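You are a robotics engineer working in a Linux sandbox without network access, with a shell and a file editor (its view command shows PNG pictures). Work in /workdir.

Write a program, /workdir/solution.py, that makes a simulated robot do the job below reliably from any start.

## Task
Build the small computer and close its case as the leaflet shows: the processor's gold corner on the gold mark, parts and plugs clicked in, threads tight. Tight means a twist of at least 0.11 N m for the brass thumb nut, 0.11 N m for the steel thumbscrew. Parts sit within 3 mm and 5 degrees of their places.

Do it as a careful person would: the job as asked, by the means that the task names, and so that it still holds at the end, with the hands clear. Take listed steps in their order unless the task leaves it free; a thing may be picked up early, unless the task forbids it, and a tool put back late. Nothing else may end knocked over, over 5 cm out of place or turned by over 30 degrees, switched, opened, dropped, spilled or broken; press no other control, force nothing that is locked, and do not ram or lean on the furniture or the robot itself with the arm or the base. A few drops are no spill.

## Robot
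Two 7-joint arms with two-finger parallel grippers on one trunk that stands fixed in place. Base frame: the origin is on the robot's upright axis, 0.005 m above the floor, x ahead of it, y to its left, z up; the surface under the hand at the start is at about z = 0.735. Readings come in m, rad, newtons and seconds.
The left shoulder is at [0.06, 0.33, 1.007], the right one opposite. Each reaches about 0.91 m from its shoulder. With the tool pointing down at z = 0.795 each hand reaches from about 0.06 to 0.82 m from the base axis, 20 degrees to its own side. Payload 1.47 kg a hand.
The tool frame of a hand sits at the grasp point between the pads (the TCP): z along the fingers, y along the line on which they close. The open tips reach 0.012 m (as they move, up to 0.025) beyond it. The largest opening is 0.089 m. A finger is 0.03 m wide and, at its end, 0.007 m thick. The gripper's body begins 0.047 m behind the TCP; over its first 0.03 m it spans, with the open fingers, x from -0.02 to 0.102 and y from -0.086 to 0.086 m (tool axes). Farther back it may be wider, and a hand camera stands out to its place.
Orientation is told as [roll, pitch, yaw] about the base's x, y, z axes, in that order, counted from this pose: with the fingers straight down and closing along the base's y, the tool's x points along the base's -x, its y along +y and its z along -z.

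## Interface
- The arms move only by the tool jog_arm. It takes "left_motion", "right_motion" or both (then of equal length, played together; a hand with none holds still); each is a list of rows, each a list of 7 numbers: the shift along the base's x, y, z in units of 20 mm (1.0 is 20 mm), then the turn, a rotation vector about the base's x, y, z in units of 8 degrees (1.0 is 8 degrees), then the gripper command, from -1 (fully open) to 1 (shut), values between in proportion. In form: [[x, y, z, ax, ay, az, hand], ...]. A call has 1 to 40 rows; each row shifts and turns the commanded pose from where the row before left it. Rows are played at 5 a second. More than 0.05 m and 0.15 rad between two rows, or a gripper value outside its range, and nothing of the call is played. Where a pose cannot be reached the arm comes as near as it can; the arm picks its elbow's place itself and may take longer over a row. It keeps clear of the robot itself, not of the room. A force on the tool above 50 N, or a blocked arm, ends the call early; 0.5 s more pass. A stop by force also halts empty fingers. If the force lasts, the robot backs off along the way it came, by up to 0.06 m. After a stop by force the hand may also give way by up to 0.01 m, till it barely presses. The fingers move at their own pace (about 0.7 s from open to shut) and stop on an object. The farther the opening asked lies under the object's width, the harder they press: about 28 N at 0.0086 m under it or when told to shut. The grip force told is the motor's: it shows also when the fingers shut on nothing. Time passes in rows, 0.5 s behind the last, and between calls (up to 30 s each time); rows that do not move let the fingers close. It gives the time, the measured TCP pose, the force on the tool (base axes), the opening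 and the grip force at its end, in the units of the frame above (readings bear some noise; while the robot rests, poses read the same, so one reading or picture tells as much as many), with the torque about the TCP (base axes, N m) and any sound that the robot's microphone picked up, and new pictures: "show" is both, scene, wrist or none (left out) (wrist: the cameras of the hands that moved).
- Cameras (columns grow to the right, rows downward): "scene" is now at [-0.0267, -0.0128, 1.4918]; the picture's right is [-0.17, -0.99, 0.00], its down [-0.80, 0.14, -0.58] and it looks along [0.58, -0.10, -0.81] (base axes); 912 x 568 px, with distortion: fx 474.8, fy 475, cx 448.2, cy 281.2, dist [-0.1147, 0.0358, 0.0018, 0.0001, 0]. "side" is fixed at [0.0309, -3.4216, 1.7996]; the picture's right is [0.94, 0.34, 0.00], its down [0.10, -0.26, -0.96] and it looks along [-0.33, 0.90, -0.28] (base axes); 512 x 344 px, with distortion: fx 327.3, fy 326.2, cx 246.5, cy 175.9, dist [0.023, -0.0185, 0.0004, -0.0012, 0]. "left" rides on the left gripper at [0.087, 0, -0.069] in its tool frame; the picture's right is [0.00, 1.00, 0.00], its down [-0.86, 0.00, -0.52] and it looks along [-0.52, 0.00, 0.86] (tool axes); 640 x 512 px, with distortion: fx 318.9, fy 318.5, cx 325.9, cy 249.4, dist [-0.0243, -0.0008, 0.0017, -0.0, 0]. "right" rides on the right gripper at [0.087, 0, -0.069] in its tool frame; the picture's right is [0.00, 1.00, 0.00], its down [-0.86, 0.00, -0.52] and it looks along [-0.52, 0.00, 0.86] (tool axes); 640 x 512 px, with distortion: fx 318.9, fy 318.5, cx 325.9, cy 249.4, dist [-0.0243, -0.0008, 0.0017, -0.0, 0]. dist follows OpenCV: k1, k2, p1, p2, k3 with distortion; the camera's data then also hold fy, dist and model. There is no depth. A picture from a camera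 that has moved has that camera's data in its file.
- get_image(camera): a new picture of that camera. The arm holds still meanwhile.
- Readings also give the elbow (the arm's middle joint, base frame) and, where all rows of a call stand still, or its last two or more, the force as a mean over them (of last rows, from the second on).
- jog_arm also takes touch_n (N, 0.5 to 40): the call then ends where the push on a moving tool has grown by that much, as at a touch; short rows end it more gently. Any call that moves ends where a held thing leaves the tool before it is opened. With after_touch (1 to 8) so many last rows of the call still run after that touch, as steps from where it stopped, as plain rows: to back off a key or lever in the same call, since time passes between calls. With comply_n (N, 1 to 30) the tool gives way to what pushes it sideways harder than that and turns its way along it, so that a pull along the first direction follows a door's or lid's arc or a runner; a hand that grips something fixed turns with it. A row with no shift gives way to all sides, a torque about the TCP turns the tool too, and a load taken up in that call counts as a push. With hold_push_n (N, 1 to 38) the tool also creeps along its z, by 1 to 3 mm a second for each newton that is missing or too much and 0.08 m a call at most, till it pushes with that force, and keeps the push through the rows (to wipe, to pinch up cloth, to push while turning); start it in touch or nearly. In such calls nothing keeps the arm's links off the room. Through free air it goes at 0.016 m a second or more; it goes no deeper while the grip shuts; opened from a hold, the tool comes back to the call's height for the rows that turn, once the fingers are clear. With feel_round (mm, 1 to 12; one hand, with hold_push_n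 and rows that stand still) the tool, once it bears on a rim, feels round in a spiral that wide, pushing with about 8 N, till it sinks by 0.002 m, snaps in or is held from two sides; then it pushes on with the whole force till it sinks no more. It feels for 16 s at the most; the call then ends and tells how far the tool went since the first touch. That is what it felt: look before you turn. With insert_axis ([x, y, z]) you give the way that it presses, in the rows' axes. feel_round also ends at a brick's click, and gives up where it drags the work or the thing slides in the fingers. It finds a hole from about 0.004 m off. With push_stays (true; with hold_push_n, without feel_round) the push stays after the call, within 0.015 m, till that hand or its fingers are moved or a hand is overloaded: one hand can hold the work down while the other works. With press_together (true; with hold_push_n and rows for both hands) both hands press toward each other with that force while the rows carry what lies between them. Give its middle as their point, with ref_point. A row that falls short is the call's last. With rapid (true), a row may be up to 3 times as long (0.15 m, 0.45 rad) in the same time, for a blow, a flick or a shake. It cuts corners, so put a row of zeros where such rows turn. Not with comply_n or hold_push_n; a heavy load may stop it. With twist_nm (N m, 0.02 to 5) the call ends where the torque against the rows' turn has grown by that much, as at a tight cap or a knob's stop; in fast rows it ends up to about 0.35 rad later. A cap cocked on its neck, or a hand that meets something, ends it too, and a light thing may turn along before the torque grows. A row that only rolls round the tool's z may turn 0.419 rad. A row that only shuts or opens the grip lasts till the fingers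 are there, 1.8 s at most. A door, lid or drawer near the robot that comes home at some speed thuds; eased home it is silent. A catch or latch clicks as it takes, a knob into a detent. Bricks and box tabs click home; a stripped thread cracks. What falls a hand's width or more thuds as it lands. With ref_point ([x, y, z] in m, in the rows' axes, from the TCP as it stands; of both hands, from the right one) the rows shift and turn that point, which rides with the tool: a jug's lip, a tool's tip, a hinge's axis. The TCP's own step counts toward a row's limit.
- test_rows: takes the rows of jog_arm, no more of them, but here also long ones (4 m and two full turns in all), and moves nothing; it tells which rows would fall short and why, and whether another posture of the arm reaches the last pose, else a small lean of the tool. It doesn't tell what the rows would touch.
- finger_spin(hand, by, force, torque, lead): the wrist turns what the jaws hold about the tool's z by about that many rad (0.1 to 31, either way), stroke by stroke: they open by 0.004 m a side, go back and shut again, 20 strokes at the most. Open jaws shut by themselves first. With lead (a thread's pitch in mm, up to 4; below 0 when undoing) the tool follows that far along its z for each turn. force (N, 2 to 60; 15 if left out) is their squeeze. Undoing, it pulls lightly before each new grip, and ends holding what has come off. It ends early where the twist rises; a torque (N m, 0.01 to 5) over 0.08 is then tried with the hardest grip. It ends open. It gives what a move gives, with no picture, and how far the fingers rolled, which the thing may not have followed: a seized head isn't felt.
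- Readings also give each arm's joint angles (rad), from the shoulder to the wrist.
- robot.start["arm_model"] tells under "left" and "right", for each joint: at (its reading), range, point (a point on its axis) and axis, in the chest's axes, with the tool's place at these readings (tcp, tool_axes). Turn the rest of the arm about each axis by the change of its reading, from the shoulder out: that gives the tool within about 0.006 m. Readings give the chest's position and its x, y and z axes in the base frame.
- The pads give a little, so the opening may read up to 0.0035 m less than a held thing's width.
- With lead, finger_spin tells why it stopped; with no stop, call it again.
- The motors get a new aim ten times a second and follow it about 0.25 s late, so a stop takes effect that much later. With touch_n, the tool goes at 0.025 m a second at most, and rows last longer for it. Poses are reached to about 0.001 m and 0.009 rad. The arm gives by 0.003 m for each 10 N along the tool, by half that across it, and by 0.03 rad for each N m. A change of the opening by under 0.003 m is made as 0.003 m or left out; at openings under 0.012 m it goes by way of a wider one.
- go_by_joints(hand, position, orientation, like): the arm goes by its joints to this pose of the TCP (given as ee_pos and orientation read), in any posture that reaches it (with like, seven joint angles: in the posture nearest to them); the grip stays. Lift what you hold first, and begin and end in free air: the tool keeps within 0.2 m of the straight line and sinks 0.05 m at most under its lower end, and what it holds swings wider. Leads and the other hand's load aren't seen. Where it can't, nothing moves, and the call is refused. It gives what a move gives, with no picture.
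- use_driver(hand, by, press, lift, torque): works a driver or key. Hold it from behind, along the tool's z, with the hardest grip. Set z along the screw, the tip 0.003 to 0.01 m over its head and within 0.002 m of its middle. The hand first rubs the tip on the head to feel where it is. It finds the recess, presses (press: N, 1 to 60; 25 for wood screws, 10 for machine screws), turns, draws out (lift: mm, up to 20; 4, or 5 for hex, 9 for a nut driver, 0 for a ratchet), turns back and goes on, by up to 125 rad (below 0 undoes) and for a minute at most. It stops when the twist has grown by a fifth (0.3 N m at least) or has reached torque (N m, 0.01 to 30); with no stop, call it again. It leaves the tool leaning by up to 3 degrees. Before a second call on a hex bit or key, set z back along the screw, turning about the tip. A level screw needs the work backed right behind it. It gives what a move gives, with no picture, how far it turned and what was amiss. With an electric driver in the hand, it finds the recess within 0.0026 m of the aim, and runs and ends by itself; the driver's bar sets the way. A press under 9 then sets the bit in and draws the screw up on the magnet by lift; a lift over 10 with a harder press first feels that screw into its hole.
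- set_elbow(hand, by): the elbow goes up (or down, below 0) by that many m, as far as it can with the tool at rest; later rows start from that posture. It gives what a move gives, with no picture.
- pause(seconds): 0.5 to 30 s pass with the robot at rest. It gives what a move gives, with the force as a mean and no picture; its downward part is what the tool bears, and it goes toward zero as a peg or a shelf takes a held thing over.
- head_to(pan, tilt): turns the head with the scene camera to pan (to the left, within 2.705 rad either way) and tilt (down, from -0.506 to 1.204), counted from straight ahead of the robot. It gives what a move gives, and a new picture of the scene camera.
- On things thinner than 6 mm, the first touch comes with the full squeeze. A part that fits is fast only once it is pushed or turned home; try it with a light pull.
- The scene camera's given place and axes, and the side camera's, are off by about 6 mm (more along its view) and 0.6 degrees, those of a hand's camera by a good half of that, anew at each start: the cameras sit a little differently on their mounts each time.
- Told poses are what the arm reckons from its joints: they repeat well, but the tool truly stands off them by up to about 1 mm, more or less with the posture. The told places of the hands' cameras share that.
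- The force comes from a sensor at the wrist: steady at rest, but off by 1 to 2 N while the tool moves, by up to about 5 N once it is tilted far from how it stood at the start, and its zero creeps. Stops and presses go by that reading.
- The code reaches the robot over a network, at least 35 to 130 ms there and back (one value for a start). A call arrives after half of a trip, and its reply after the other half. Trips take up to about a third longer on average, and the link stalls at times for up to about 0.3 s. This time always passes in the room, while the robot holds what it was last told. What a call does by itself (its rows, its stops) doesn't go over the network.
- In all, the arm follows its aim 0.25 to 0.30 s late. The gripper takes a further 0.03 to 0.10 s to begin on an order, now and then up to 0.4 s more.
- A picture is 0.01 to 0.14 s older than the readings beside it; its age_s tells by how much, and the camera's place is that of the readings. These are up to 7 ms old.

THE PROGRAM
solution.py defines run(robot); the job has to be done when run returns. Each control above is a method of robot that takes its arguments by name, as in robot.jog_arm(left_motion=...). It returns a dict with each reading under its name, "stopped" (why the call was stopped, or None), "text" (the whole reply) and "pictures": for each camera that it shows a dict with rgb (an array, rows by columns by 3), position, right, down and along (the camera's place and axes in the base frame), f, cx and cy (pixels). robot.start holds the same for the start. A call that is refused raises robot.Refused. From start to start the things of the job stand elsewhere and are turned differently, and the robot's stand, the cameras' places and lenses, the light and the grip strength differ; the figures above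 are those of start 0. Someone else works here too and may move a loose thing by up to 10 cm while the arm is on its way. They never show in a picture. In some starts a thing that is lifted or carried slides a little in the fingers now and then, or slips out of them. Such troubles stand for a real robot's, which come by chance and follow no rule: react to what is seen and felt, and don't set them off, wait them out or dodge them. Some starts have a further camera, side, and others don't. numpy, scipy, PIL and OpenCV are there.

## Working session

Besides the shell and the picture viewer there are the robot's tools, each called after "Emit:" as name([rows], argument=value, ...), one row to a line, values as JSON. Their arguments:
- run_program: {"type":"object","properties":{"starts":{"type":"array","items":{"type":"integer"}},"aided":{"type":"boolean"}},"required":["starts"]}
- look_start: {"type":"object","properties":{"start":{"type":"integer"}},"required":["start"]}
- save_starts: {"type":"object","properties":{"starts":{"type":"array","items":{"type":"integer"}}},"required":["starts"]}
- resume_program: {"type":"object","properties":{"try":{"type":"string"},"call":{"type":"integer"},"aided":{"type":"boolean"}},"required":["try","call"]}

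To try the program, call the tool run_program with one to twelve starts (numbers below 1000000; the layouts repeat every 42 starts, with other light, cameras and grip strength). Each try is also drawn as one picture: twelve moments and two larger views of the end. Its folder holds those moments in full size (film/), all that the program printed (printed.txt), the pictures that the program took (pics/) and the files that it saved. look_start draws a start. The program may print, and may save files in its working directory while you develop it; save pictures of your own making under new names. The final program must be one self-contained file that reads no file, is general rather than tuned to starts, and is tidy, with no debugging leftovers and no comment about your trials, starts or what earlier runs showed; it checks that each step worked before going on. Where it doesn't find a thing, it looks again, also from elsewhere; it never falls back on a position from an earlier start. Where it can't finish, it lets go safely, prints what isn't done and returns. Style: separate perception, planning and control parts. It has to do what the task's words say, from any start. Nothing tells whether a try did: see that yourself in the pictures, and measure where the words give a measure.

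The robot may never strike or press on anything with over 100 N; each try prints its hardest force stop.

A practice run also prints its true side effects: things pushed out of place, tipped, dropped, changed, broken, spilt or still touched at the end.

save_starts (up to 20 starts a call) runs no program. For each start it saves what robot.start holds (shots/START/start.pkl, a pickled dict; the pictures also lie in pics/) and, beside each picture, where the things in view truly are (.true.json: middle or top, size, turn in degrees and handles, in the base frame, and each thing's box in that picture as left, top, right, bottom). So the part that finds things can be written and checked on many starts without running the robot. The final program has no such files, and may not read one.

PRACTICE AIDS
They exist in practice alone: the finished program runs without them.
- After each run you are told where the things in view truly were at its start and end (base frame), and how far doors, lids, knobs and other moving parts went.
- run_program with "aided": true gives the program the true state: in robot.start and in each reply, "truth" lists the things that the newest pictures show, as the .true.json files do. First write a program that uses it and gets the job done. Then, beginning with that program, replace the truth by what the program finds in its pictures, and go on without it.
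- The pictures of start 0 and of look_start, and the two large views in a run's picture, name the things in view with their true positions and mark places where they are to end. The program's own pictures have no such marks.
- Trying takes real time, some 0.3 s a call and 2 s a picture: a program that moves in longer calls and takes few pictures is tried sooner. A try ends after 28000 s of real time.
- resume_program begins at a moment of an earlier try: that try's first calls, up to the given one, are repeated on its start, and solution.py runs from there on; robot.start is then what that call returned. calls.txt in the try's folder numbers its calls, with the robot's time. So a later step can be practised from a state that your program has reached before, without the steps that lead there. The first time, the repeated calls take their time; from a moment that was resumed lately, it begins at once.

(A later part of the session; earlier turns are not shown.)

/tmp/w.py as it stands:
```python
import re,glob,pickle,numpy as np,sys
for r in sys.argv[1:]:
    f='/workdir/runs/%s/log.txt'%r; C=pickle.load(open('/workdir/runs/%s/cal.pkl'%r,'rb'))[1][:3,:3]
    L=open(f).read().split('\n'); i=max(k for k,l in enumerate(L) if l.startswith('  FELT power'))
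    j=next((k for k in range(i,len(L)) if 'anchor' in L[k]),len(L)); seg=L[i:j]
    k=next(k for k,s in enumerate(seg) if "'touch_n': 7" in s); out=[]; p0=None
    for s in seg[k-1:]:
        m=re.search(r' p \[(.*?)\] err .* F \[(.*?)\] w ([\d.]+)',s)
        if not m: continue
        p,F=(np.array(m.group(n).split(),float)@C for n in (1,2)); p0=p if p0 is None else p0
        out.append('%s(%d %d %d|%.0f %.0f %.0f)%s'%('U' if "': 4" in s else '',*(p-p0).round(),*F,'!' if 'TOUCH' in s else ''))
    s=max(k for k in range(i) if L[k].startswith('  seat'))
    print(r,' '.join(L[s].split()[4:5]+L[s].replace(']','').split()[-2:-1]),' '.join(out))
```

Emit:
run_program(starts=[146,148,141,139,153,150,151,154,155,156])

```text
start 146: the program ran to its end; ended at 351 s after 228 calls; force stops 0; side effects: none; picture: runs/038_start146/film.png
truly, at the start (base frame, m): black case hood middle [0.556, -0.423, 0.811], turned 172.0 degrees; square processor middle [0.326, 0.063, 0.754], turned -87.0 degrees; low fan cooler middle [0.34, 0.255, 0.755], turned -114.0 degrees; blue memory module middle [0.504, 0.399, 0.757], turned -73.0 degrees; blue memory module middle [0.515, 0.363, 0.757], turned -73.0 degrees; green network card middle [0.531, 0.316, 0.778], turned -73.0 degrees; red sound card middle [0.544, 0.272, 0.778], turned -73.0 degrees; solid-state disk middle [0.394, 0.372, 0.79], turned -87.0 degrees; solid-state disk middle [0.354, 0.37, 0.79], turned -87.0 degrees; solid-state disk middle [0.314, 0.368, 0.79], turned -87.0 degrees; clock cell middle [0.329, 0.006, 0.749], turned -87.0 degrees; brass thumb nut middle [0.319, -0.29, 0.742], turned -49.0 degrees; brass thumb nut middle [0.297, -0.03, 0.744], turned -79.0 degrees;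 orange heat sink middle [0.654, 0.189, 0.745], turned -157.0 degrees; white case fan middle [0.311, 0.15, 0.748], turned 22.0 degrees; black power plug middle [0.573, -0.187, 0.787], turned 93.0 degrees
truly, at the end (base frame, m): black case hood middle [0.556, -0.423, 0.811], turned 172.0 degrees; square processor middle [0.326, 0.063, 0.754], turned -87.0 degrees; low fan cooler middle [0.34, 0.255, 0.755], turned -114.0 degrees; blue memory module middle [0.507, -0.068, 0.768], turned -87.0 degrees; blue memory module middle [0.506, -0.044, 0.768], turned -87.0 degrees; green network card middle [0.531, 0.315, 0.778], turned -73.0 degrees; red sound card middle [0.544, 0.271, 0.778], turned -73.0 degrees; solid-state disk middle [0.394, 0.372, 0.79], turned -87.0 degrees; solid-state disk middle [0.354, 0.37, 0.79], turned -87.0 degrees; solid-state disk middle [0.314, 0.368, 0.79], turned -87.0 degrees; clock cell middle [0.329, 0.006, 0.749], turned -87.0 degrees; brass thumb nut middle [0.319, -0.29, 0.742], turned -49.0 degrees; brass thumb nut middle [0.297, -0.03, 0.744], turned -79.0 degrees; orange heat sink middle [0.654, 0.189, 0.745], turned -157.0 degrees; white case fan middle [0.311, 0.15, 0.748], turned 22.0 degrees; black power plug middle [0.533, -0.094, 0.768], turned 93.0 degrees

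start 148: the program ran to its end; ended at 372 s after 229 calls; force stops 0; side effects: none; picture: runs/038_start148/film.png
truly, at the start (base frame, m): black case hood middle [0.471, -0.513, 0.818], turned -99.0 degrees; square processor middle [0.394, 0.015, 0.76], turned -103.0 degrees; low fan cooler middle [0.465, 0.264, 0.761], turned -67.0 degrees; blue memory module middle [0.714, 0.355, 0.763], turned -126.0 degrees; blue memory module middle [0.692, 0.324, 0.763], turned -126.0 degrees; green network card middle [0.664, 0.284, 0.784], turned -126.0 degrees; red sound card middle [0.637, 0.247, 0.784], turned -126.0 degrees; solid-state disk middle [0.531, 0.396, 0.796], turned -92.0 degrees; solid-state disk middle [0.491, 0.397, 0.796], turned -92.0 degrees; solid-state disk middle [0.451, 0.398, 0.796], turned -92.0 degrees; clock cell middle [0.382, -0.041, 0.755], turned -103.0 degrees; brass thumb nut middle [0.387, 0.098, 0.749], turned -180.0 degrees; brass thumb nut middle [0.32, -0.04, 0.749], turned -140.0 degrees; orange heat sink middle [0.543, 0.181, 0.751], turned 78.0 degrees; white case fan middle [0.632, 0.143, 0.771], turned -115.0 degrees; black power plug middle [0.557, -0.24, 0.793], turned 77.0 degrees
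truly, at the end (base frame, m): black case hood middle [0.471, -0.513, 0.818], turned -99.0 degrees; square processor middle [0.394, 0.015, 0.76], turned -103.0 degrees; low fan cooler middle [0.465, 0.264, 0.761], turned -67.0 degrees; blue memory module middle [0.525, -0.108, 0.775], turned -103.0 degrees; blue memory module middle [0.53, -0.084, 0.775], turned -103.0 degrees; green network card middle [0.663, 0.283, 0.784], turned -126.0 degrees; red sound card middle [0.636, 0.246, 0.784], turned -126.0 degrees; solid-state disk middle [0.531, 0.396, 0.796], turned -92.0 degrees; solid-state disk middle [0.491, 0.397, 0.796], turned -92.0 degrees; solid-state disk middle [0.451, 0.398, 0.796], turned -92.0 degrees; clock cell middle [0.382, -0.041, 0.755], turned -103.0 degrees; brass thumb nut middle [0.32, -0.04, 0.749], turned -140.0 degrees; orange heat sink middle [0.543, 0.181, 0.751], turned 78.0 degrees; white case fan middle [0.632, 0.143, 0.771], turned -115.0 degrees; black power plug middle [0.543, -0.14, 0.774], turned 78.0 degrees; red data plug middle [0.463, -0.123, 0.774], turned 77.0 degrees

start 141: the program ran to its end; ended at 403 s after 252 calls; force stops 0; side effects: none; picture: runs/038_start141/film.png
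truly, at the start (base frame, m): black case hood middle [0.613, -0.439, 0.813], turned -22.0 degrees; square processor middle [0.378, 0.053, 0.755], turned -80.0 degrees; low fan cooler middle [0.417, 0.287, 0.757], turned -82.0 degrees; blue memory module middle [0.563, 0.403, 0.759], turned -79.0 degrees; blue memory module middle [0.57, 0.366, 0.759], turned -79.0 degrees; green network card middle [0.58, 0.318, 0.78], turned -80.0 degrees; red sound card middle [0.589, 0.273, 0.78], turned -80.0 degrees; solid-state disk middle [0.387, 0.422, 0.792], turned -63.0 degrees; solid-state disk middle [0.352, 0.404, 0.792], turned -63.0 degrees; solid-state disk middle [0.316, 0.386, 0.792], turned -63.0 degrees; clock cell middle [0.387, -0.003, 0.75], turned -80.0 degrees; brass thumb nut middle [0.456, -0.114, 0.744], turned 1.0 degrees; brass thumb nut middle [0.647, 0.205, 0.744], turned -141.0 degrees; orange heat sink middle [0.432, 0.186, 0.747], turned -5.0 degrees; white case fan middle [0.485, 0.47, 0.749], turned -7.0 degrees; black power plug middle [0.653, -0.167, 0.788], turned 100.0 degrees
truly, at the end (base frame, m): black case hood middle [0.613, -0.439, 0.813], turned -22.0 degrees; square processor middle [0.378, 0.053, 0.755], turned -80.0 degrees; low fan cooler middle [0.417, 0.287, 0.757], turned -82.0 degrees; blue memory module middle [0.573, -0.056, 0.77], turned -80.0 degrees; blue memory module middle [0.569, -0.033, 0.77], turned -80.0 degrees; green network card middle [0.581, 0.316, 0.78], turned -79.0 degrees; red sound card middle [0.589, 0.271, 0.78], turned -79.0 degrees; solid-state disk middle [0.387, 0.422, 0.792], turned -63.0 degrees; solid-state disk middle [0.352, 0.404, 0.792], turned -63.0 degrees; solid-state disk middle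 [0.316, 0.386, 0.792], turned -63.0 degrees; clock cell middle [0.387, -0.003, 0.75], turned -80.0 degrees; brass thumb nut middle [0.456, -0.114, 0.744], turned 1.0 degrees; brass thumb nut middle [0.647, 0.205, 0.744], turned -141.0 degrees; white case fan middle [0.485, 0.47, 0.749], turned -7.0 degrees; black power plug middle [0.602, -0.079, 0.769], turned 100.0 degrees; red data plug middle [0.521, -0.094, 0.769], turned 100.0 degrees

start 139: the program ran to its end; ended at 471 s after 304 calls; force stops 0; side effects: none; picture: runs/038_start139/film.png
truly, at the start (base frame, m): black case hood middle [0.553, -0.321, 0.823], turned -79.0 degrees; square processor middle [0.332, 0.189, 0.766], turned -79.0 degrees; low fan cooler middle [0.319, 0.298, 0.767], turned -40.0 degrees; blue memory module middle [0.509, 0.559, 0.769], turned -77.0 degrees; blue memory module middle [0.517, 0.522, 0.769], turned -77.0 degrees; green network card middle [0.53, 0.474, 0.79], turned -77.0 degrees; red sound card middle [0.541, 0.43, 0.79], turned -77.0 degrees; solid-state disk middle [0.381, 0.469, 0.802], turned -87.0 degrees; solid-state disk middle [0.342, 0.467, 0.802], turned -87.0 degrees; solid-state disk middle [0.302, 0.465, 0.802], turned -87.0 degrees; clock cell middle [0.343, 0.133, 0.761], turned -79.0 degrees; brass thumb nut middle [0.357, -0.19, 0.755], turned 167.0 degrees; brass thumb nut middle [0.38, -0.116, 0.755], turned -92.0 degrees; orange heat sink middle [0.662, 0.301, 0.757], turned 140.0 degrees; white case fan middle [0.451, 0.302, 0.76], turned -2.0 degrees; black power plug middle [0.61, -0.069, 0.799], turned 102.0 degrees
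truly, at the end (base frame, m): black case hood middle [0.607, -0.322, 0.823], turned -168.0 degrees; square processor middle [0.332, 0.189, 0.766], turned -79.0 degrees; low fan cooler middle [0.319, 0.298, 0.767], turned -40.0 degrees; blue memory module middle [0.525, 0.038, 0.78], turned -78.0 degrees; blue memory module middle [0.52, 0.061, 0.78], turned -78.0 degrees; green network card middle [0.529, 0.477, 0.79], turned -77.0 degrees; red sound card middle [0.54, 0.433, 0.79], turned -77.0 degrees; solid-state disk middle [0.381, 0.469, 0.802], turned -87.0 degrees; solid-state disk middle [0.342, 0.467, 0.802], turned -87.0 degrees; solid-state disk middle [0.302, 0.465, 0.802], turned -87.0 degrees; clock cell middle [0.343, 0.133, 0.761], turned -79.0 degrees; brass thumb nut middle [0.357, -0.19, 0.755], turned 167.0 degrees; brass thumb nut middle [0.38, -0.116, 0.755], turned -92.0 degrees; orange heat sink middle [0.662, 0.301, 0.757], turned 140.0 degrees; white case fan middle [0.451, 0.302, 0.76], turned -2.0 degrees; black power plug middle [0.555, 0.016, 0.78], turned 102.0 degrees

start 153: the program ran to its end; ended at 293 s after 171 calls; force stops 0; side effects: none; picture: runs/038_start153/film.png
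truly, at the start (base frame, m): black case hood middle [0.532, -0.452, 0.814], turned 176.0 degrees; square processor middle [0.308, 0.088, 0.756], turned -94.0 degrees; low fan cooler middle [0.384, 0.221, 0.758], turned -78.0 degrees; blue memory module middle [0.63, 0.328, 0.76], turned -97.0 degrees; blue memory module middle [0.625, 0.29, 0.76], turned -97.0 degrees; green network card middle [0.62, 0.242, 0.781], turned -97.0 degrees; red sound card middle [0.614, 0.196, 0.781], turned -97.0 degrees; solid-state disk middle [0.458, 0.394, 0.793], turned -101.0 degrees; solid-state disk middle [0.419, 0.402, 0.793], turned -101.0 degrees; solid-state disk middle [0.38, 0.41, 0.793], turned -101.0 degrees; clock cell middle [0.304, 0.031, 0.752], turned -94.0 degrees; brass thumb nut middle [0.253, -0.019, 0.745], turned -137.0 degrees; brass thumb nut middle [0.324, 0.152, 0.745], turned -103.0 degrees; orange heat sink middle [0.277, 0.216, 0.748], turned 31.0 degrees; white case fan middle [0.579, 0.478, 0.75], turned -81.0 degrees; black power plug middle [0.521, -0.193, 0.79], turned 86.0 degrees
truly, at the end (base frame, m): black case hood middle [0.532, -0.452, 0.814], turned 176.0 degrees; square processor middle [0.477, 0.01, 0.762], turned -94.0 degrees; low fan cooler middle [0.477, 0.009, 0.785], turned -94.0 degrees; blue memory module middle [0.63, 0.33, 0.76], turned -97.0 degrees; blue memory module middle [0.625, 0.29, 0.76], turned -97.0 degrees; green network card middle [0.62, 0.241, 0.781], turned -98.0 degrees; red sound card middle [0.545, 0.054, 0.792], turned -95.0 degrees; solid-state disk middle [0.458, 0.394, 0.793], turned -101.0 degrees; solid-state disk middle [0.419, 0.402, 0.793], turned -101.0 degrees; solid-state disk middle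 [0.38, 0.41, 0.793], turned -101.0 degrees; clock cell middle [0.304, 0.031, 0.752], turned -94.0 degrees; brass thumb nut middle [0.253, -0.019, 0.745], turned -137.0 degrees; brass thumb nut middle [0.324, 0.152, 0.745], turned -103.0 degrees; orange heat sink middle [0.277, 0.216, 0.748], turned 31.0 degrees; white case fan middle [0.579, 0.478, 0.75], turned -81.0 degrees; black power plug middle [0.521, -0.193, 0.79], turned 86.0 degrees

start 150: the program ran to its end; ended at 269 s after 161 calls; force stops 0; side effects: none; picture: runs/038_start150/film.png
truly, at the start (base frame, m): black case hood middle [0.614, -0.364, 0.81], turned -177.0 degrees; square processor middle [0.325, 0.111, 0.753], turned -78.0 degrees; low fan cooler middle [0.321, 0.317, 0.754], turned -89.0 degrees; blue memory module middle [0.44, 0.514, 0.756], turned -73.0 degrees; blue memory module middle [0.451, 0.478, 0.756], turned -73.0 degrees; green network card middle [0.467, 0.431, 0.777], turned -73.0 degrees; red sound card middle [0.481, 0.388, 0.777], turned -73.0 degrees; solid-state disk middle [0.309, 0.469, 0.789], turned -70.0 degrees; solid-state disk middle [0.272, 0.455, 0.789], turned -70.0 degrees; solid-state disk middle [0.234, 0.442, 0.789], turned -70.0 degrees; clock cell middle [0.336, 0.055, 0.748], turned -78.0 degrees; brass thumb nut middle [0.27, 0.071, 0.74], turned 77.0 degrees; brass thumb nut middle [0.407, -0.192, 0.742], turned -148.0 degrees; orange heat sink middle [0.322, 0.238, 0.744], turned -71.0 degrees; white case fan middle [0.578, 0.293, 0.747], turned -174.0 degrees; black power plug middle [0.608, -0.098, 0.786], turned 102.0 degrees
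truly, at the end (base frame, m): black case hood middle [0.614, -0.364, 0.81], turned -177.0 degrees; low fan cooler middle [0.509, 0.084, 0.781], turned 102.0 degrees; blue memory module middle [0.44, 0.513, 0.756], turned -72.0 degrees; blue memory module middle [0.451, 0.477, 0.756], turned -72.0 degrees; green network card middle [0.553, 0.185, 0.789], turned -78.0 degrees; red sound card middle [0.482, 0.386, 0.777], turned -73.0 degrees; solid-state disk middle [0.309, 0.469, 0.789], turned -70.0 degrees; solid-state disk middle [0.272, 0.455, 0.789], turned -70.0 degrees; solid-state disk middle [0.234, 0.442, 0.789], turned -70.0 degrees; clock cell middle [0.336, 0.055, 0.748], turned -78.0 degrees; brass thumb nut middle [0.27, 0.071, 0.74], turned 77.0 degrees; brass thumb nut middle [0.407, -0.192, 0.742], turned -148.0 degrees; orange heat sink middle [0.322, 0.238, 0.744], turned -71.0 degrees; white case fan middle [0.578, 0.293, 0.747], turned -174.0 degrees; black power plug middle [0.608, -0.098, 0.786], turned 102.0 degrees; red data plug middle [0.558, -0.109, 0.785], turned 165.0 degrees

start 151: the program ran to its end; ended at 265 s after 168 calls; force stops 0; side effects: none; picture: runs/038_start151/film.png
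truly, at the start (base frame, m): black case hood middle [0.525, -0.473, 0.82], turned -160.0 degrees; square processor middle [0.38, 0.055, 0.762], turned -94.0 degrees; low fan cooler middle [0.465, 0.186, 0.763], turned -11.0 degrees; blue memory module middle [0.627, 0.37, 0.765], turned -89.0 degrees; blue memory module middle [0.628, 0.332, 0.765], turned -89.0 degrees; green network card middle [0.631, 0.283, 0.786], turned -89.0 degrees; red sound card middle [0.631, 0.237, 0.786], turned -89.0 degrees; solid-state disk middle [0.499, 0.373, 0.798], turned -91.0 degrees; solid-state disk middle [0.459, 0.374, 0.798], turned -91.0 degrees; solid-state disk middle [0.419, 0.375, 0.798], turned -91.0 degrees; clock cell middle [0.376, -0.002, 0.757], turned -94.0 degrees; brass thumb nut middle [0.424, -0.016, 0.751], turned -16.0 degrees; brass thumb nut middle [0.321, -0.102, 0.751], turned 146.0 degrees; orange heat sink middle [0.689, 0.17, 0.753], turned -17.0 degrees; white case fan middle [0.554, 0.159, 0.773], turned -120.0 degrees; black power plug middle [0.596, -0.223, 0.795], turned 86.0 degrees
truly, at the end (base frame, m): black case hood middle [0.525, -0.473, 0.82], turned -160.0 degrees; square processor middle [0.379, 0.055, 0.762], turned -94.0 degrees; low fan cooler middle [0.465, 0.186, 0.763], turned -11.0 degrees; blue memory module middle [0.627, 0.37, 0.765], turned -89.0 degrees; blue memory module middle [0.628, 0.332, 0.765], turned -89.0 degrees; green network card middle [0.631, 0.283, 0.786], turned -89.0 degrees; red sound card middle [0.631, 0.237, 0.786], turned -89.0 degrees; solid-state disk middle [0.499, 0.373, 0.798], turned -91.0 degrees; solid-state disk middle [0.459, 0.374, 0.798], turned -91.0 degrees; solid-state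 disk middle [0.419, 0.375, 0.798], turned -91.0 degrees; clock cell middle [0.468, 0.006, 0.769], turned -94.0 degrees; brass thumb nut middle [0.424, -0.016, 0.751], turned -16.0 degrees; brass thumb nut middle [0.321, -0.102, 0.751], turned 146.0 degrees; orange heat sink middle [0.497, 0.058, 0.771], turned -94.0 degrees; white case fan middle [0.554, 0.159, 0.773], turned -120.0 degrees; black power plug middle [0.596, -0.223, 0.795], turned 86.0 degrees

start 154: the program ran to its end; ended at 414 s after 272 calls; force stops 0; side effects: none; picture: runs/038_start154/film.png
truly, at the start (base frame, m): black case hood middle [0.566, -0.413, 0.825], turned -109.0 degrees; square processor middle [0.307, 0.108, 0.767], turned -87.0 degrees; low fan cooler middle [0.368, 0.418, 0.769], turned -78.0 degrees; blue memory module middle [0.522, 0.582, 0.771], turned -85.0 degrees; blue memory module middle [0.526, 0.545, 0.771], turned -85.0 degrees; green network card middle [0.532, 0.496, 0.792], turned -85.0 degrees; red sound card middle [0.536, 0.45, 0.792], turned -85.0 degrees; solid-state disk middle [0.384, 0.524, 0.804], turned -108.0 degrees; solid-state disk middle [0.346, 0.537, 0.804], turned -108.0 degrees; solid-state disk middle [0.309, 0.549, 0.804], turned -108.0 degrees; clock cell middle [0.31, 0.051, 0.763], turned -87.0 degrees; brass thumb nut middle [0.292, 0.185, 0.756], turned 98.0 degrees; brass thumb nut middle [0.282, 0.282, 0.756], turned -7.0 degrees; orange heat sink middle [0.346, 0.321, 0.759], turned -132.0 degrees; white case fan middle [0.576, 0.339, 0.761], turned 21.0 degrees; black power plug middle [0.549, -0.052, 0.8], turned 91.0 degrees
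truly, at the end (base frame, m): black case hood middle [0.566, -0.413, 0.825], turned -109.0 degrees; low fan cooler middle [0.487, 0.145, 0.796], turned 91.0 degrees; blue memory module middle [0.487, 0.07, 0.782], turned -89.0 degrees; blue memory module middle [0.487, 0.094, 0.782], turned -89.0 degrees; green network card middle [0.532, 0.497, 0.792], turned -85.0 degrees; red sound card middle [0.536, 0.451, 0.792], turned -85.0 degrees; solid-state disk middle [0.384, 0.524, 0.804], turned -108.0 degrees; solid-state disk middle [0.346, 0.537, 0.804], turned -108.0 degrees; solid-state disk middle [0.309, 0.549, 0.804], turned -108.0 degrees; clock cell middle [0.31, 0.051, 0.763], turned -87.0 degrees; brass thumb nut middle [0.292, 0.185, 0.756], turned 98.0 degrees; brass thumb nut middle [0.282, 0.282, 0.756], turned -7.0 degrees; orange heat sink middle [0.346, 0.321, 0.759], turned -132.0 degrees; white case fan middle [0.576, 0.339, 0.761], turned 21.0 degrees; black power plug middle [0.549, -0.052, 0.8], turned 90.0 degrees; red data plug middle [0.498, -0.053, 0.799], turned 89.0 degrees

start 155: the program ran to its end; ended at 767 s after 445 calls; force stops 1, the hardest at 96 N; side effects: mini processor on the floor; picture: runs/038_start155/film.png
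truly, at the start (base frame, m): black case hood middle [0.659, -0.184, 0.812], turned -1.0 degrees; square processor middle [0.345, 0.232, 0.754], turned -83.0 degrees; low fan cooler middle [0.526, 0.712, 0.756], turned 101.0 degrees; blue memory module middle [0.501, 0.596, 0.758], turned -89.0 degrees; blue memory module middle [0.501, 0.558, 0.758], turned -89.0 degrees; green network card middle [0.504, 0.509, 0.778], turned -90.0 degrees; red sound card middle [0.504, 0.463, 0.778], turned -90.0 degrees; solid-state disk middle [0.361, 0.554, 0.791], turned -82.0 degrees; solid-state disk middle [0.321, 0.549, 0.791], turned -82.0 degrees; solid-state disk middle [0.281, 0.543, 0.791], turned -82.0 degrees; clock cell middle [0.352, 0.175, 0.749], turned -83.0 degrees; brass thumb nut middle [0.315, 0.006, 0.743], turned 29.0 degrees; brass thumb nut middle [0.44, 0.36, 0.743], turned 152.0 degrees; orange heat sink middle [0.543, 0.386, 0.746], turned -138.0 degrees; white case fan middle [0.313, 0.4, 0.748], turned 3.0 degrees; black power plug middle [0.588, -0.001, 0.787], turned 97.0 degrees
truly, at the end (base frame, m): black case hood middle [0.659, -0.184, 0.812], turned -1.0 degrees; low fan cooler middle [0.506, 0.188, 0.783], turned -83.0 degrees; green network card middle [0.504, 0.509, 0.778], turned -90.0 degrees; red sound card middle [0.504, 0.463, 0.778], turned -90.0 degrees; solid-state disk middle [0.361, 0.554, 0.791], turned -82.0 degrees; solid-state disk middle [0.321, 0.549, 0.791], turned -82.0 degrees; solid-state disk middle [0.281, 0.543, 0.791], turned -82.0 degrees; clock cell middle [0.354, 0.171, 0.75], turned -84.0 degrees; brass thumb nut middle [0.315, 0.006, 0.743], turned 29.0 degrees; white case fan middle [0.313, 0.4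, 0.748], turned 3.0 degrees; black power plug middle [0.588, -0.001, 0.787], turned 97.0 degrees; red data plug middle [0.537, -0.007, 0.786], turned 152.0 degrees; steel thumbscrew middle [0.367, -0.144, 0.744], turned 70.0 degrees; steel thumbscrew middle [0.393, -0.209, 0.744], turned 9.0 degrees; disk holder middle [0.321, 0.549, 0.751], turned -82.0 degrees; card holder middle [0.502, 0.529, 0.749], turned -89.0 degrees
FAILED processor Failed('the processor was not found')

start 156: the program ran to its end; ended at 1181 s after 634 calls; force stops 0; side effects: none; picture: runs/038_start156/film.png
truly, at the start (base frame, m): black case hood middle [0.678, -0.297, 0.812], turned -178.0 degrees; square processor middle [0.321, 0.14, 0.754], turned -87.0 degrees; low fan cooler middle [0.359, 0.325, 0.756], turned -87.0 degrees; blue memory module middle [0.588, 0.439, 0.758], turned -104.0 degrees; blue memory module middle [0.579, 0.402, 0.758], turned -104.0 degrees; green network card middle [0.569, 0.354, 0.779], turned -104.0 degrees; red sound card middle [0.558, 0.309, 0.779], turned -104.0 degrees; solid-state disk middle [0.39, 0.419, 0.791], turned -85.0 degrees; solid-state disk middle [0.351, 0.416, 0.791], turned -85.0 degrees; solid-state disk middle [0.311, 0.413, 0.791], turned -85.0 degrees; clock cell middle [0.325, 0.083, 0.75], turned -87.0 degrees; brass thumb nut middle [0.272, -0.11, 0.741], turned 76.0 degrees; brass thumb nut middle [0.35, 0.042, 0.746], turned -133.0 degrees; orange heat sink middle [0.275, 0.497, 0.746], turned 32.0 degrees; white case fan middle [0.391, 0.251, 0.748], turned -19.0 degrees; black power plug middle [0.571, -0.109, 0.788], turned 93.0 degrees
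truly, at the end (base frame, m): black case hood middle [0.678, -0.297, 0.812], turned -178.0 degrees; square processor middle [0.321, 0.14, 0.754], turned -87.0 degrees; low fan cooler middle [0.359, 0.325, 0.756], turned -87.0 degrees; blue memory module middle [0.588, 0.439, 0.758], turned -104.0 degrees; blue memory module middle [0.579, 0.402, 0.758], turned -104.0 degrees; green network card middle [0.569, 0.354, 0.779], turned -104.0 degrees; red sound card middle [0.558, 0.309, 0.779], turned -104.0 degrees; solid-state disk middle [0.39, 0.419, 0.791], turned -85.0 degrees; solid-state disk middle [0.35, 0.416, 0.791], turned -85.0 degrees; solid-state disk middle [0.51, 0.27, 0.774], turned -104.0 degrees; brass thumb nut middle [0.272, -0.11, 0.741], turned 76.0 degrees; brass thumb nut middle [0.35, 0.042, 0.746], turned -133.0 degrees; orange heat sink middle [0.275, 0.497, 0.746], turned 32.0 degrees; white case fan middle [0.603, 0.065, 0.816], turned -86.0 degrees; black power plug middle [0.571, -0.109, 0.788], turned 93.0 degrees; red data plug middle [0.52, -0.112, 0.786], turned 149.0 degrees
FAILED rear disk Failed('the rear disk was not found')
```

```bash
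cd /workdir; for r in 146 148 141 139; do python3 /tmp/w.py 038_start$r | cut -c1-330; done; grep -n "passed its limit" runs/038_start155/log.txt | cut -c1-250; grep -v "^      #\|anchor\|swept" runs/038_start155/log.txt | cut -c1-200 | sed -n 1,50p
```

```text
038_start146 16.8 0.1 (0 0 0|-0 -2 1) (1 1 -1|-1 -2 1) (0 0 -1|1 -4 -0) (1 -1 -1|-0 -0 0) (0 -2 -1|1 -3 -1) (-19 -2 2|2 -3 -0) U(-20 -1 92|0 -0 -0)
038_start148 16.8 0. (0 0 0|0 -1 0) (0 0 -2|-0 -0 0) (-1 0 -2|-0 -0 0) (-1 -3 -2|0 0 0) (-1 -3 -2|0 -0 -0) (-21 -3 1|-0 -1 -0) U(-21 -3 91|0 -0 -0)
038_start141 16.8 -0.1 (0 0 0|-1 -1 1) (0 1 -3|-0 -0 -1) (0 0 -2|0 -3 -1) (-1 -1 -2|0 -0 0) (-1 -2 -2|1 -3 -1) (-19 -2 2|2 -3 0) U(-21 -1 91|0 0 -0)
038_start139 16.8 -21.8 (0 0 0|-2 -3 1) (0 -1 0|-3 -1 1) (0 -2 0|-1 -2 0) (1 -3 0|0 -1 0) (1 -4 0|0 -1 0) (-19 -4 3|1 -1 1) U(-19 -3 93|0 -1 -0)
395:      #368 t=638.6 L go_  p [494.2 709.5 926.7] err [-31.5  -3.5  90.5] F [-0.5 -0.1  1.4] w 76.0 stopped (left hand): the force on the tool passed its limit at 96 N (the readings are from after the stop) {'UNLIKE': [-0.05, -0.24, -0.01, 0.11, 0.
survey cpu 0.418588283
PART processor cpu 0
  pick right 0 cost 0.71 width 38.0 open 55.9 [ 345.1  232.3  777.   180.    -0.  -173.4]
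    follow tray near 0.52 far 0.53 c 0.86 n 401 moved [-0.6  -0.03  0.   -0.   -0.   -0.31]
    follow processor near 0.65 far 0.68 c 0.89 n 261 moved [ 0.02 -0.08  0.07 -0.    0.    0.07]
    orient processor [7.07 0.   0.   0.  ] [7.07 0.   0.   0.  ]
DROP processor [ 345.4  231.6  882.2  180.     0.1 -173.4]
FAILED <run_path>.Failed: it slipped out of the fingers
  trace [([326, 265], 0.47)]
search tray (0.53 s0.46 c0.84 p0.00 n1209 [359. 111. 744.])
  at home processor s0.25 c0.82 p-0.34 n609 [-2.07 -4.53  1.78  0.24 -0.52  0.47]
search processor (0.28 s0.39 c0.89 p0.53 n422 [331. 261. 738.]) (0.15 s0.32 c0.05 p0.57 n272 [330. 263. 741.])
search processor (1.10 s0.60 c0.92 p0.70 n594 [331. 262. 746.]) (1.09 s0.60 c0.92 p0.70 n594 [331. 262. 746.]) (1.04 s0.59 c0.91 p0.65 n594 [331. 262. 746.])
    settle processor 0.60 0.61 [-0.01 -0.01 -0.01 -0.   -0.02  0.04] [-0.03  0.13 -0.08  0.14  0.2  -0.05]
    orient processor [6.77 0.   0.   0.  ] [6.77 0.   0.   0.  ]
  pick left 3 cost 1.81 width 38.0 open 55.9 [330.1 272.3 766.4 178.7 -26.3 -83.1]
    follow processor near 0.58 far 0.58 c 0.49 n 257 moved [-0.41  0.51  2.28 -0.44 -0.02 -0.35]
    orient processor [4.35 0.   0.   0.  ] [11.12  0.    0.    0.  ]
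FAILED <run_path>.Failed: the fingers missed it
  trace [([305, 256], 0.55)]
search processor (0.57 s0.34 c0.81 p0.72 n506 [314. 255. 738.]) (0.14 s0.27 c0.05 p0.70 n311 [315. 256. 738.])
search processor (0.96 s0.53 c0.88 p0.75 n591 [314. 255. 747.]) (0.95 s0.52 c0.89 p0.80 n578 [314. 255. 747.]) (0.94 s0.53 c0.90 p0.68 n577 [314. 255. 747.])
    settle processor 0.54 0.53 [ 0.04 -0.    0.02 -0.01  0.    0.03] [ 0.09 -0.01 -0.03 -0.   -0.33  0.  ]
    orient processor [0.   0.   0.   6.89] [0.   0.   0.   6.89]
  pick right 14 cost 4.36 width 40.0 open 57.9 [ 312.2  271.1  763.3 -179.8   14.    98. ]
    follow processor near 0.67 far 0.67 c 0.67 n 251 moved [-0.19  1.05  0.98 -0.54  0.05  0.12]
    orient processor [5.43 0.   0.   0.32] [12.32  0.    0.    0.32]
  seat cost 0.62 open 48.8 [ 504.3  195.8  781.6 -180.   -13.1   96.8]
FAILED <run_path>.Failed: it slipped out of the fingers
  trace [([359, 280], 0.25)]
search processor (0.13 s0.14 c0.49 p0.29 n461 [362. 273. 738.]) (0.10 s0.18 c0.18 p0.22 n347 [359. 283. 738.])
search processor (0.16 s0.22 c0.47 p-0.11 n572 [363. 262. 742.]) (0.15 s0.19 c0.46 p0.02 n477 [365. 263. 742.]) (0.14 s0.27 c0.18 p0.09 n324 [365. 267. 743.])
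  spots [([510, -79], 0.04), ([356, 403], 0.04), ([562, 373], 0.02), ([451, 363], 0.02), ([385, 107], 0.01), ([400, -20], 0.01)]
search processor (0.10 s0.10 c0.68 p0.00 n241 [454. 350. 738.]) (0.10 s0.40 c0.25 p0.00 n141 [368. 112. 738.]) (0.02 s0.15 c0.00 p0.00 n86 [545. 389. 738.])
search processor (0.10 s0.43 c0.25 p0.00 n129 [340. 391. 738.]) (0.08 s0.21 c0.07 p0.00 n162 [452. 349. 738.]) (0.02 s0.28 c0.00 p0.00 n52 [545. 389. 738.])
  spots [([605, -240], 0.07), ([508, -83], 0.06), ([509, -246], 0.06), ([508, -185], 0.06), ([710, -209], 0.06), ([813, -131], 0.06)]
search processor (0.06 s0.19 c0.01 p0.00 n293 [ 509. -204.  738.]) (0.06 s0.19 c0.00 p0.00 n292 [ 508. -257.  738.]) (0.03 s0.04 c0.50 p0.00 n216 [490. -65. 738.])
search processor (0.09 s0.20 c0.16 p0.00 n220 [ 794. -149.  738.]) (0.07 s0.19 c0.08 p0.00 n188 [ 729. -211.  738.]) (0.03 s0.06 c0.15 p0.00 n167 [487. -67. 738.])
FAILED <run_path>.Failed: the processor was not found
  trace [([359, 217], 0.12)]
search processor (0.08 s0.25 c0.07 p-0.18 n389 [347. 227. 759.]) (0.08 s0.18 c0.66 p0.08 n401 [351. 225. 743.])
search processor (0.17 s0.27 c0.28 p0.14 n363 [367. 225. 752.]) (0.17 s0.26 c0.32 p0.10 n260 [370. 222. 752.]) (0.17 s0.31 c0.21 p0.12 n279 [367. 235. 746.])
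  spots [([353, 400], 0.04), ([513, -79], 0.04), ([562, 373], 0.03), ([454, 366], 0.02), ([418, 540], 0.01), ([373, 236], 0.01)]
search processor (0.09 s0.09 c0.69 p0.00 n248 [453. 349. 738.]) (0.08 s0.28 c0.39 p0.00 n178 [340. 393. 738.]) (0.05 s0.29 c0.11 p0.00 n76 [548. 388. 738.])
search processor (0.10 s0.41 c0.24 p0.00 n129 [340. 391. 738.]) (0.07 s0.18 c0.09 p0.00 n170 [452. 348. 738.]) (0.02 s0.24 c0.00 p0.00 n50 [545. 389. 738.])
  spots [([921, -408], 0.1), ([510, -252], 0.08), ([609, -249], 0.06), ([810, -131], 0.06), ([509, -197], 0.06), ([707, -210], 0.06)]
search processor (0.07 s0.10 c0.82 p0.00 n48 [ 913. -391.  738.]) (0.06 s0.21 c0.00 p0.00 n284 [ 508. -215.  738.]) (0.06 s0.20 c0.00 p0.00 n270 [ 507. -270.  738.])
search processor (0.10 s0.20 c0.18 p0.00 n227 [ 794. -144.  738.]) (0.09 s0.24 c0.08 p0.00 n211 [ 510. -215.  738.]) (0.01 s0.08 c0.08 p0.00 n35 [ 913. -389.  738.])
FAILED <run_path>.Failed: the processor was not found
  trace [([359, 217], 0.13)]
```

```bash
cd /workdir && awk '/PART rear disk/{f=1} f' runs/038_start156/log.txt | grep -v "^      #\|anchor\|swept" | cut -c1-200 | sed -n 1,40p
```

```text
PART rear disk cpu 25
  pick left 3 cost 1.05 width 7.0 open 24.9 [310.5 419.2 843.1 180.   21.8  94.9]
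    follow disk holder near 0.55 far 0.55 c 0.63 n 997 moved [-0.27 -0.62  0.    0.   -0.   -0.15]
    follow rear disk near 0.64 far 0.64 c 0.82 n 142 moved [-0.04 -0.39  0.07 -0.01 -0.    0.14]
  seat cost 0.06 open 24.9 [480.1 -86.5 849.8 180.   21.8  93.4]
FAILED <run_path>.Failed: it slipped out of the fingers
  trace [([309, 416], 0.3)]
search disk holder (0.35 s0.41 c0.55 p0.00 n1655 [351. 416. 750.])
  at home rear disk s0.52 c0.54 p0.81 n318 [-1.26  0.57 -0.25  0.32  0.7  -0.3 ]
search rear disk (0.08 s0.09 c0.54 p0.05 n473 [306. 433. 757.])
search rear disk (0.68 s0.53 c0.52 p0.83 n366 [310. 414. 789.]) (0.27 s0.22 c0.51 p0.79 n508 [315. 406. 804.]) (0.17 s0.15 c0.48 p0.70 n579 [316. 416. 810.])
  pick left 3 cost 1.04 width 7.0 open 24.9 [ 310.2  419.2  842.9 -179.3   21.5   94.6]
    follow disk holder near 0.53 far 0.53 c 0.62 n 1070 moved [-0.21 -0.38 -0.    0.   -0.    0.15]
    follow rear disk near 0.66 far 0.68 c 0.82 n 186 moved [-0.1  -0.35  0.   -0.01 -0.    0.19]
  seat cost 0.06 open 24.9 [480.1 -85.9 850.  180.   21.8  93.4]
DROP rear disk [514.4 204.4 987.1 178.9  17.4  92.3]
FAILED <run_path>.Failed: it slipped out of the fingers
  trace [([540, 263], 0.7)]
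search disk holder (0.32 s0.40 c0.52 p0.00 n1717 [350. 416. 750.])
  at home rear disk s0.14 c0.49 p-0.45 n355 [ 1.9   1.13 -0.04 -1.34  2.12 -0.79]
search rear disk (0.11 s0.13 c0.25 p0.87 n534 [543. 272. 739.])
search rear disk (0.17 s0.22 c0.18 p0.82 n735 [535. 267. 784.]) (0.13 s0.15 c0.28 p0.81 n567 [543. 256. 749.]) (0.13 s0.18 c0.19 p0.76 n717 [534. 280. 788.])
search disk holder (0.36 s0.39 c0.63 p0.00 n1181 [350. 416. 750.])
  at home rear disk s0.18 c0.66 p0.00 n136 [-1.98 -1.42  0.47  2.06 -3.45  0.77]
  spots [([523, 257], 0.07), ([439, 442], 0.06), ([288, -86], 0.03), ([313, 347], 0.03), ([374, -75], 0.03), ([291, 508], 0.02)]
search rear disk (0.11 s0.17 c0.33 p0.00 n285 [430. 427. 739.]) (0.07 s0.07 c0.72 p0.00 n367 [296. 528. 739.])
search rear disk (0.19 s0.19 c0.73 p0.00 n350 [316. 415. 805.]) (0.18 s0.21 c0.56 p0.00 n392 [324. 417. 792.]) (0.12 s0.21 c0.31 p0.00 n474 [327. 391. 790.])
search disk holder (0.37 s0.39 c0.66 p0.00 n1462 [350. 416. 750.])
  at home rear disk s0.26 c0.61 p0.00 n244 [-0.02 -1.55  1.13  2.9   0.71  0.23]
  spots [([526, 258], 0.12), ([289, -101], 0.12), ([559, -250], 0.09), ([648, 169], 0.07), ([379, -102], 0.06), ([536, -360], 0.06)]
search rear disk (0.08 s0.13 c0.30 p0.00 n184 [379. -90. 739.]) (0.07 s0.11 c0.37 p0.00 n343 [650. 160. 739.]) (0.06 s0.11 c0.24 p0.00 n463 [527. 259. 739.])
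search rear disk (0.27 s0.31 c0.58 p0.00 n258 [313. 408. 789.]) (0.15 s0.17 c0.59 p0.00 n380 [311. 397. 795.]) (0.12 s0.14 c0.53 p0.00 n482 [310. 395. 789.])
search disk holder (0.34 s0.37 c0.62 p0.00 n1432 [350. 416. 750.])
  at home rear disk s0.18 c0.58 p0.00 n374 [ 1.83 -0.51  0.18  2.59 -0.52 -0.31]
  spots [([289, -101], 0.12), ([526, 258], 0.11), ([559, -250], 0.09), ([648, 169], 0.07), ([379, -102], 0.06), ([536, -360], 0.06)]
search rear disk (0.08 s0.13 c0.30 p0.00 n184 [379. -90. 739.]) (0.07 s0.11 c0.37 p0.00 n343 [650. 160. 739.]) (0.06 s0.11 c0.24 p0.00 n463 [527. 259. 739.])
search rear disk (0.13 s0.14 c0.62 p0.00 n479 [297. 394. 799.]) (0.11 s0.15 c0.45 p0.00 n787 [328. 404. 790.]) (0.11 s0.12 c0.61 p0.00 n265 [321. 399. 786.])
FAILED <run_path>.Failed: the rear disk was not found
  trace [([540, 263], 0.69)]
search disk holder (0.32 s0.39 c0.53 p0.00 n1718 [350. 416. 750.])
```

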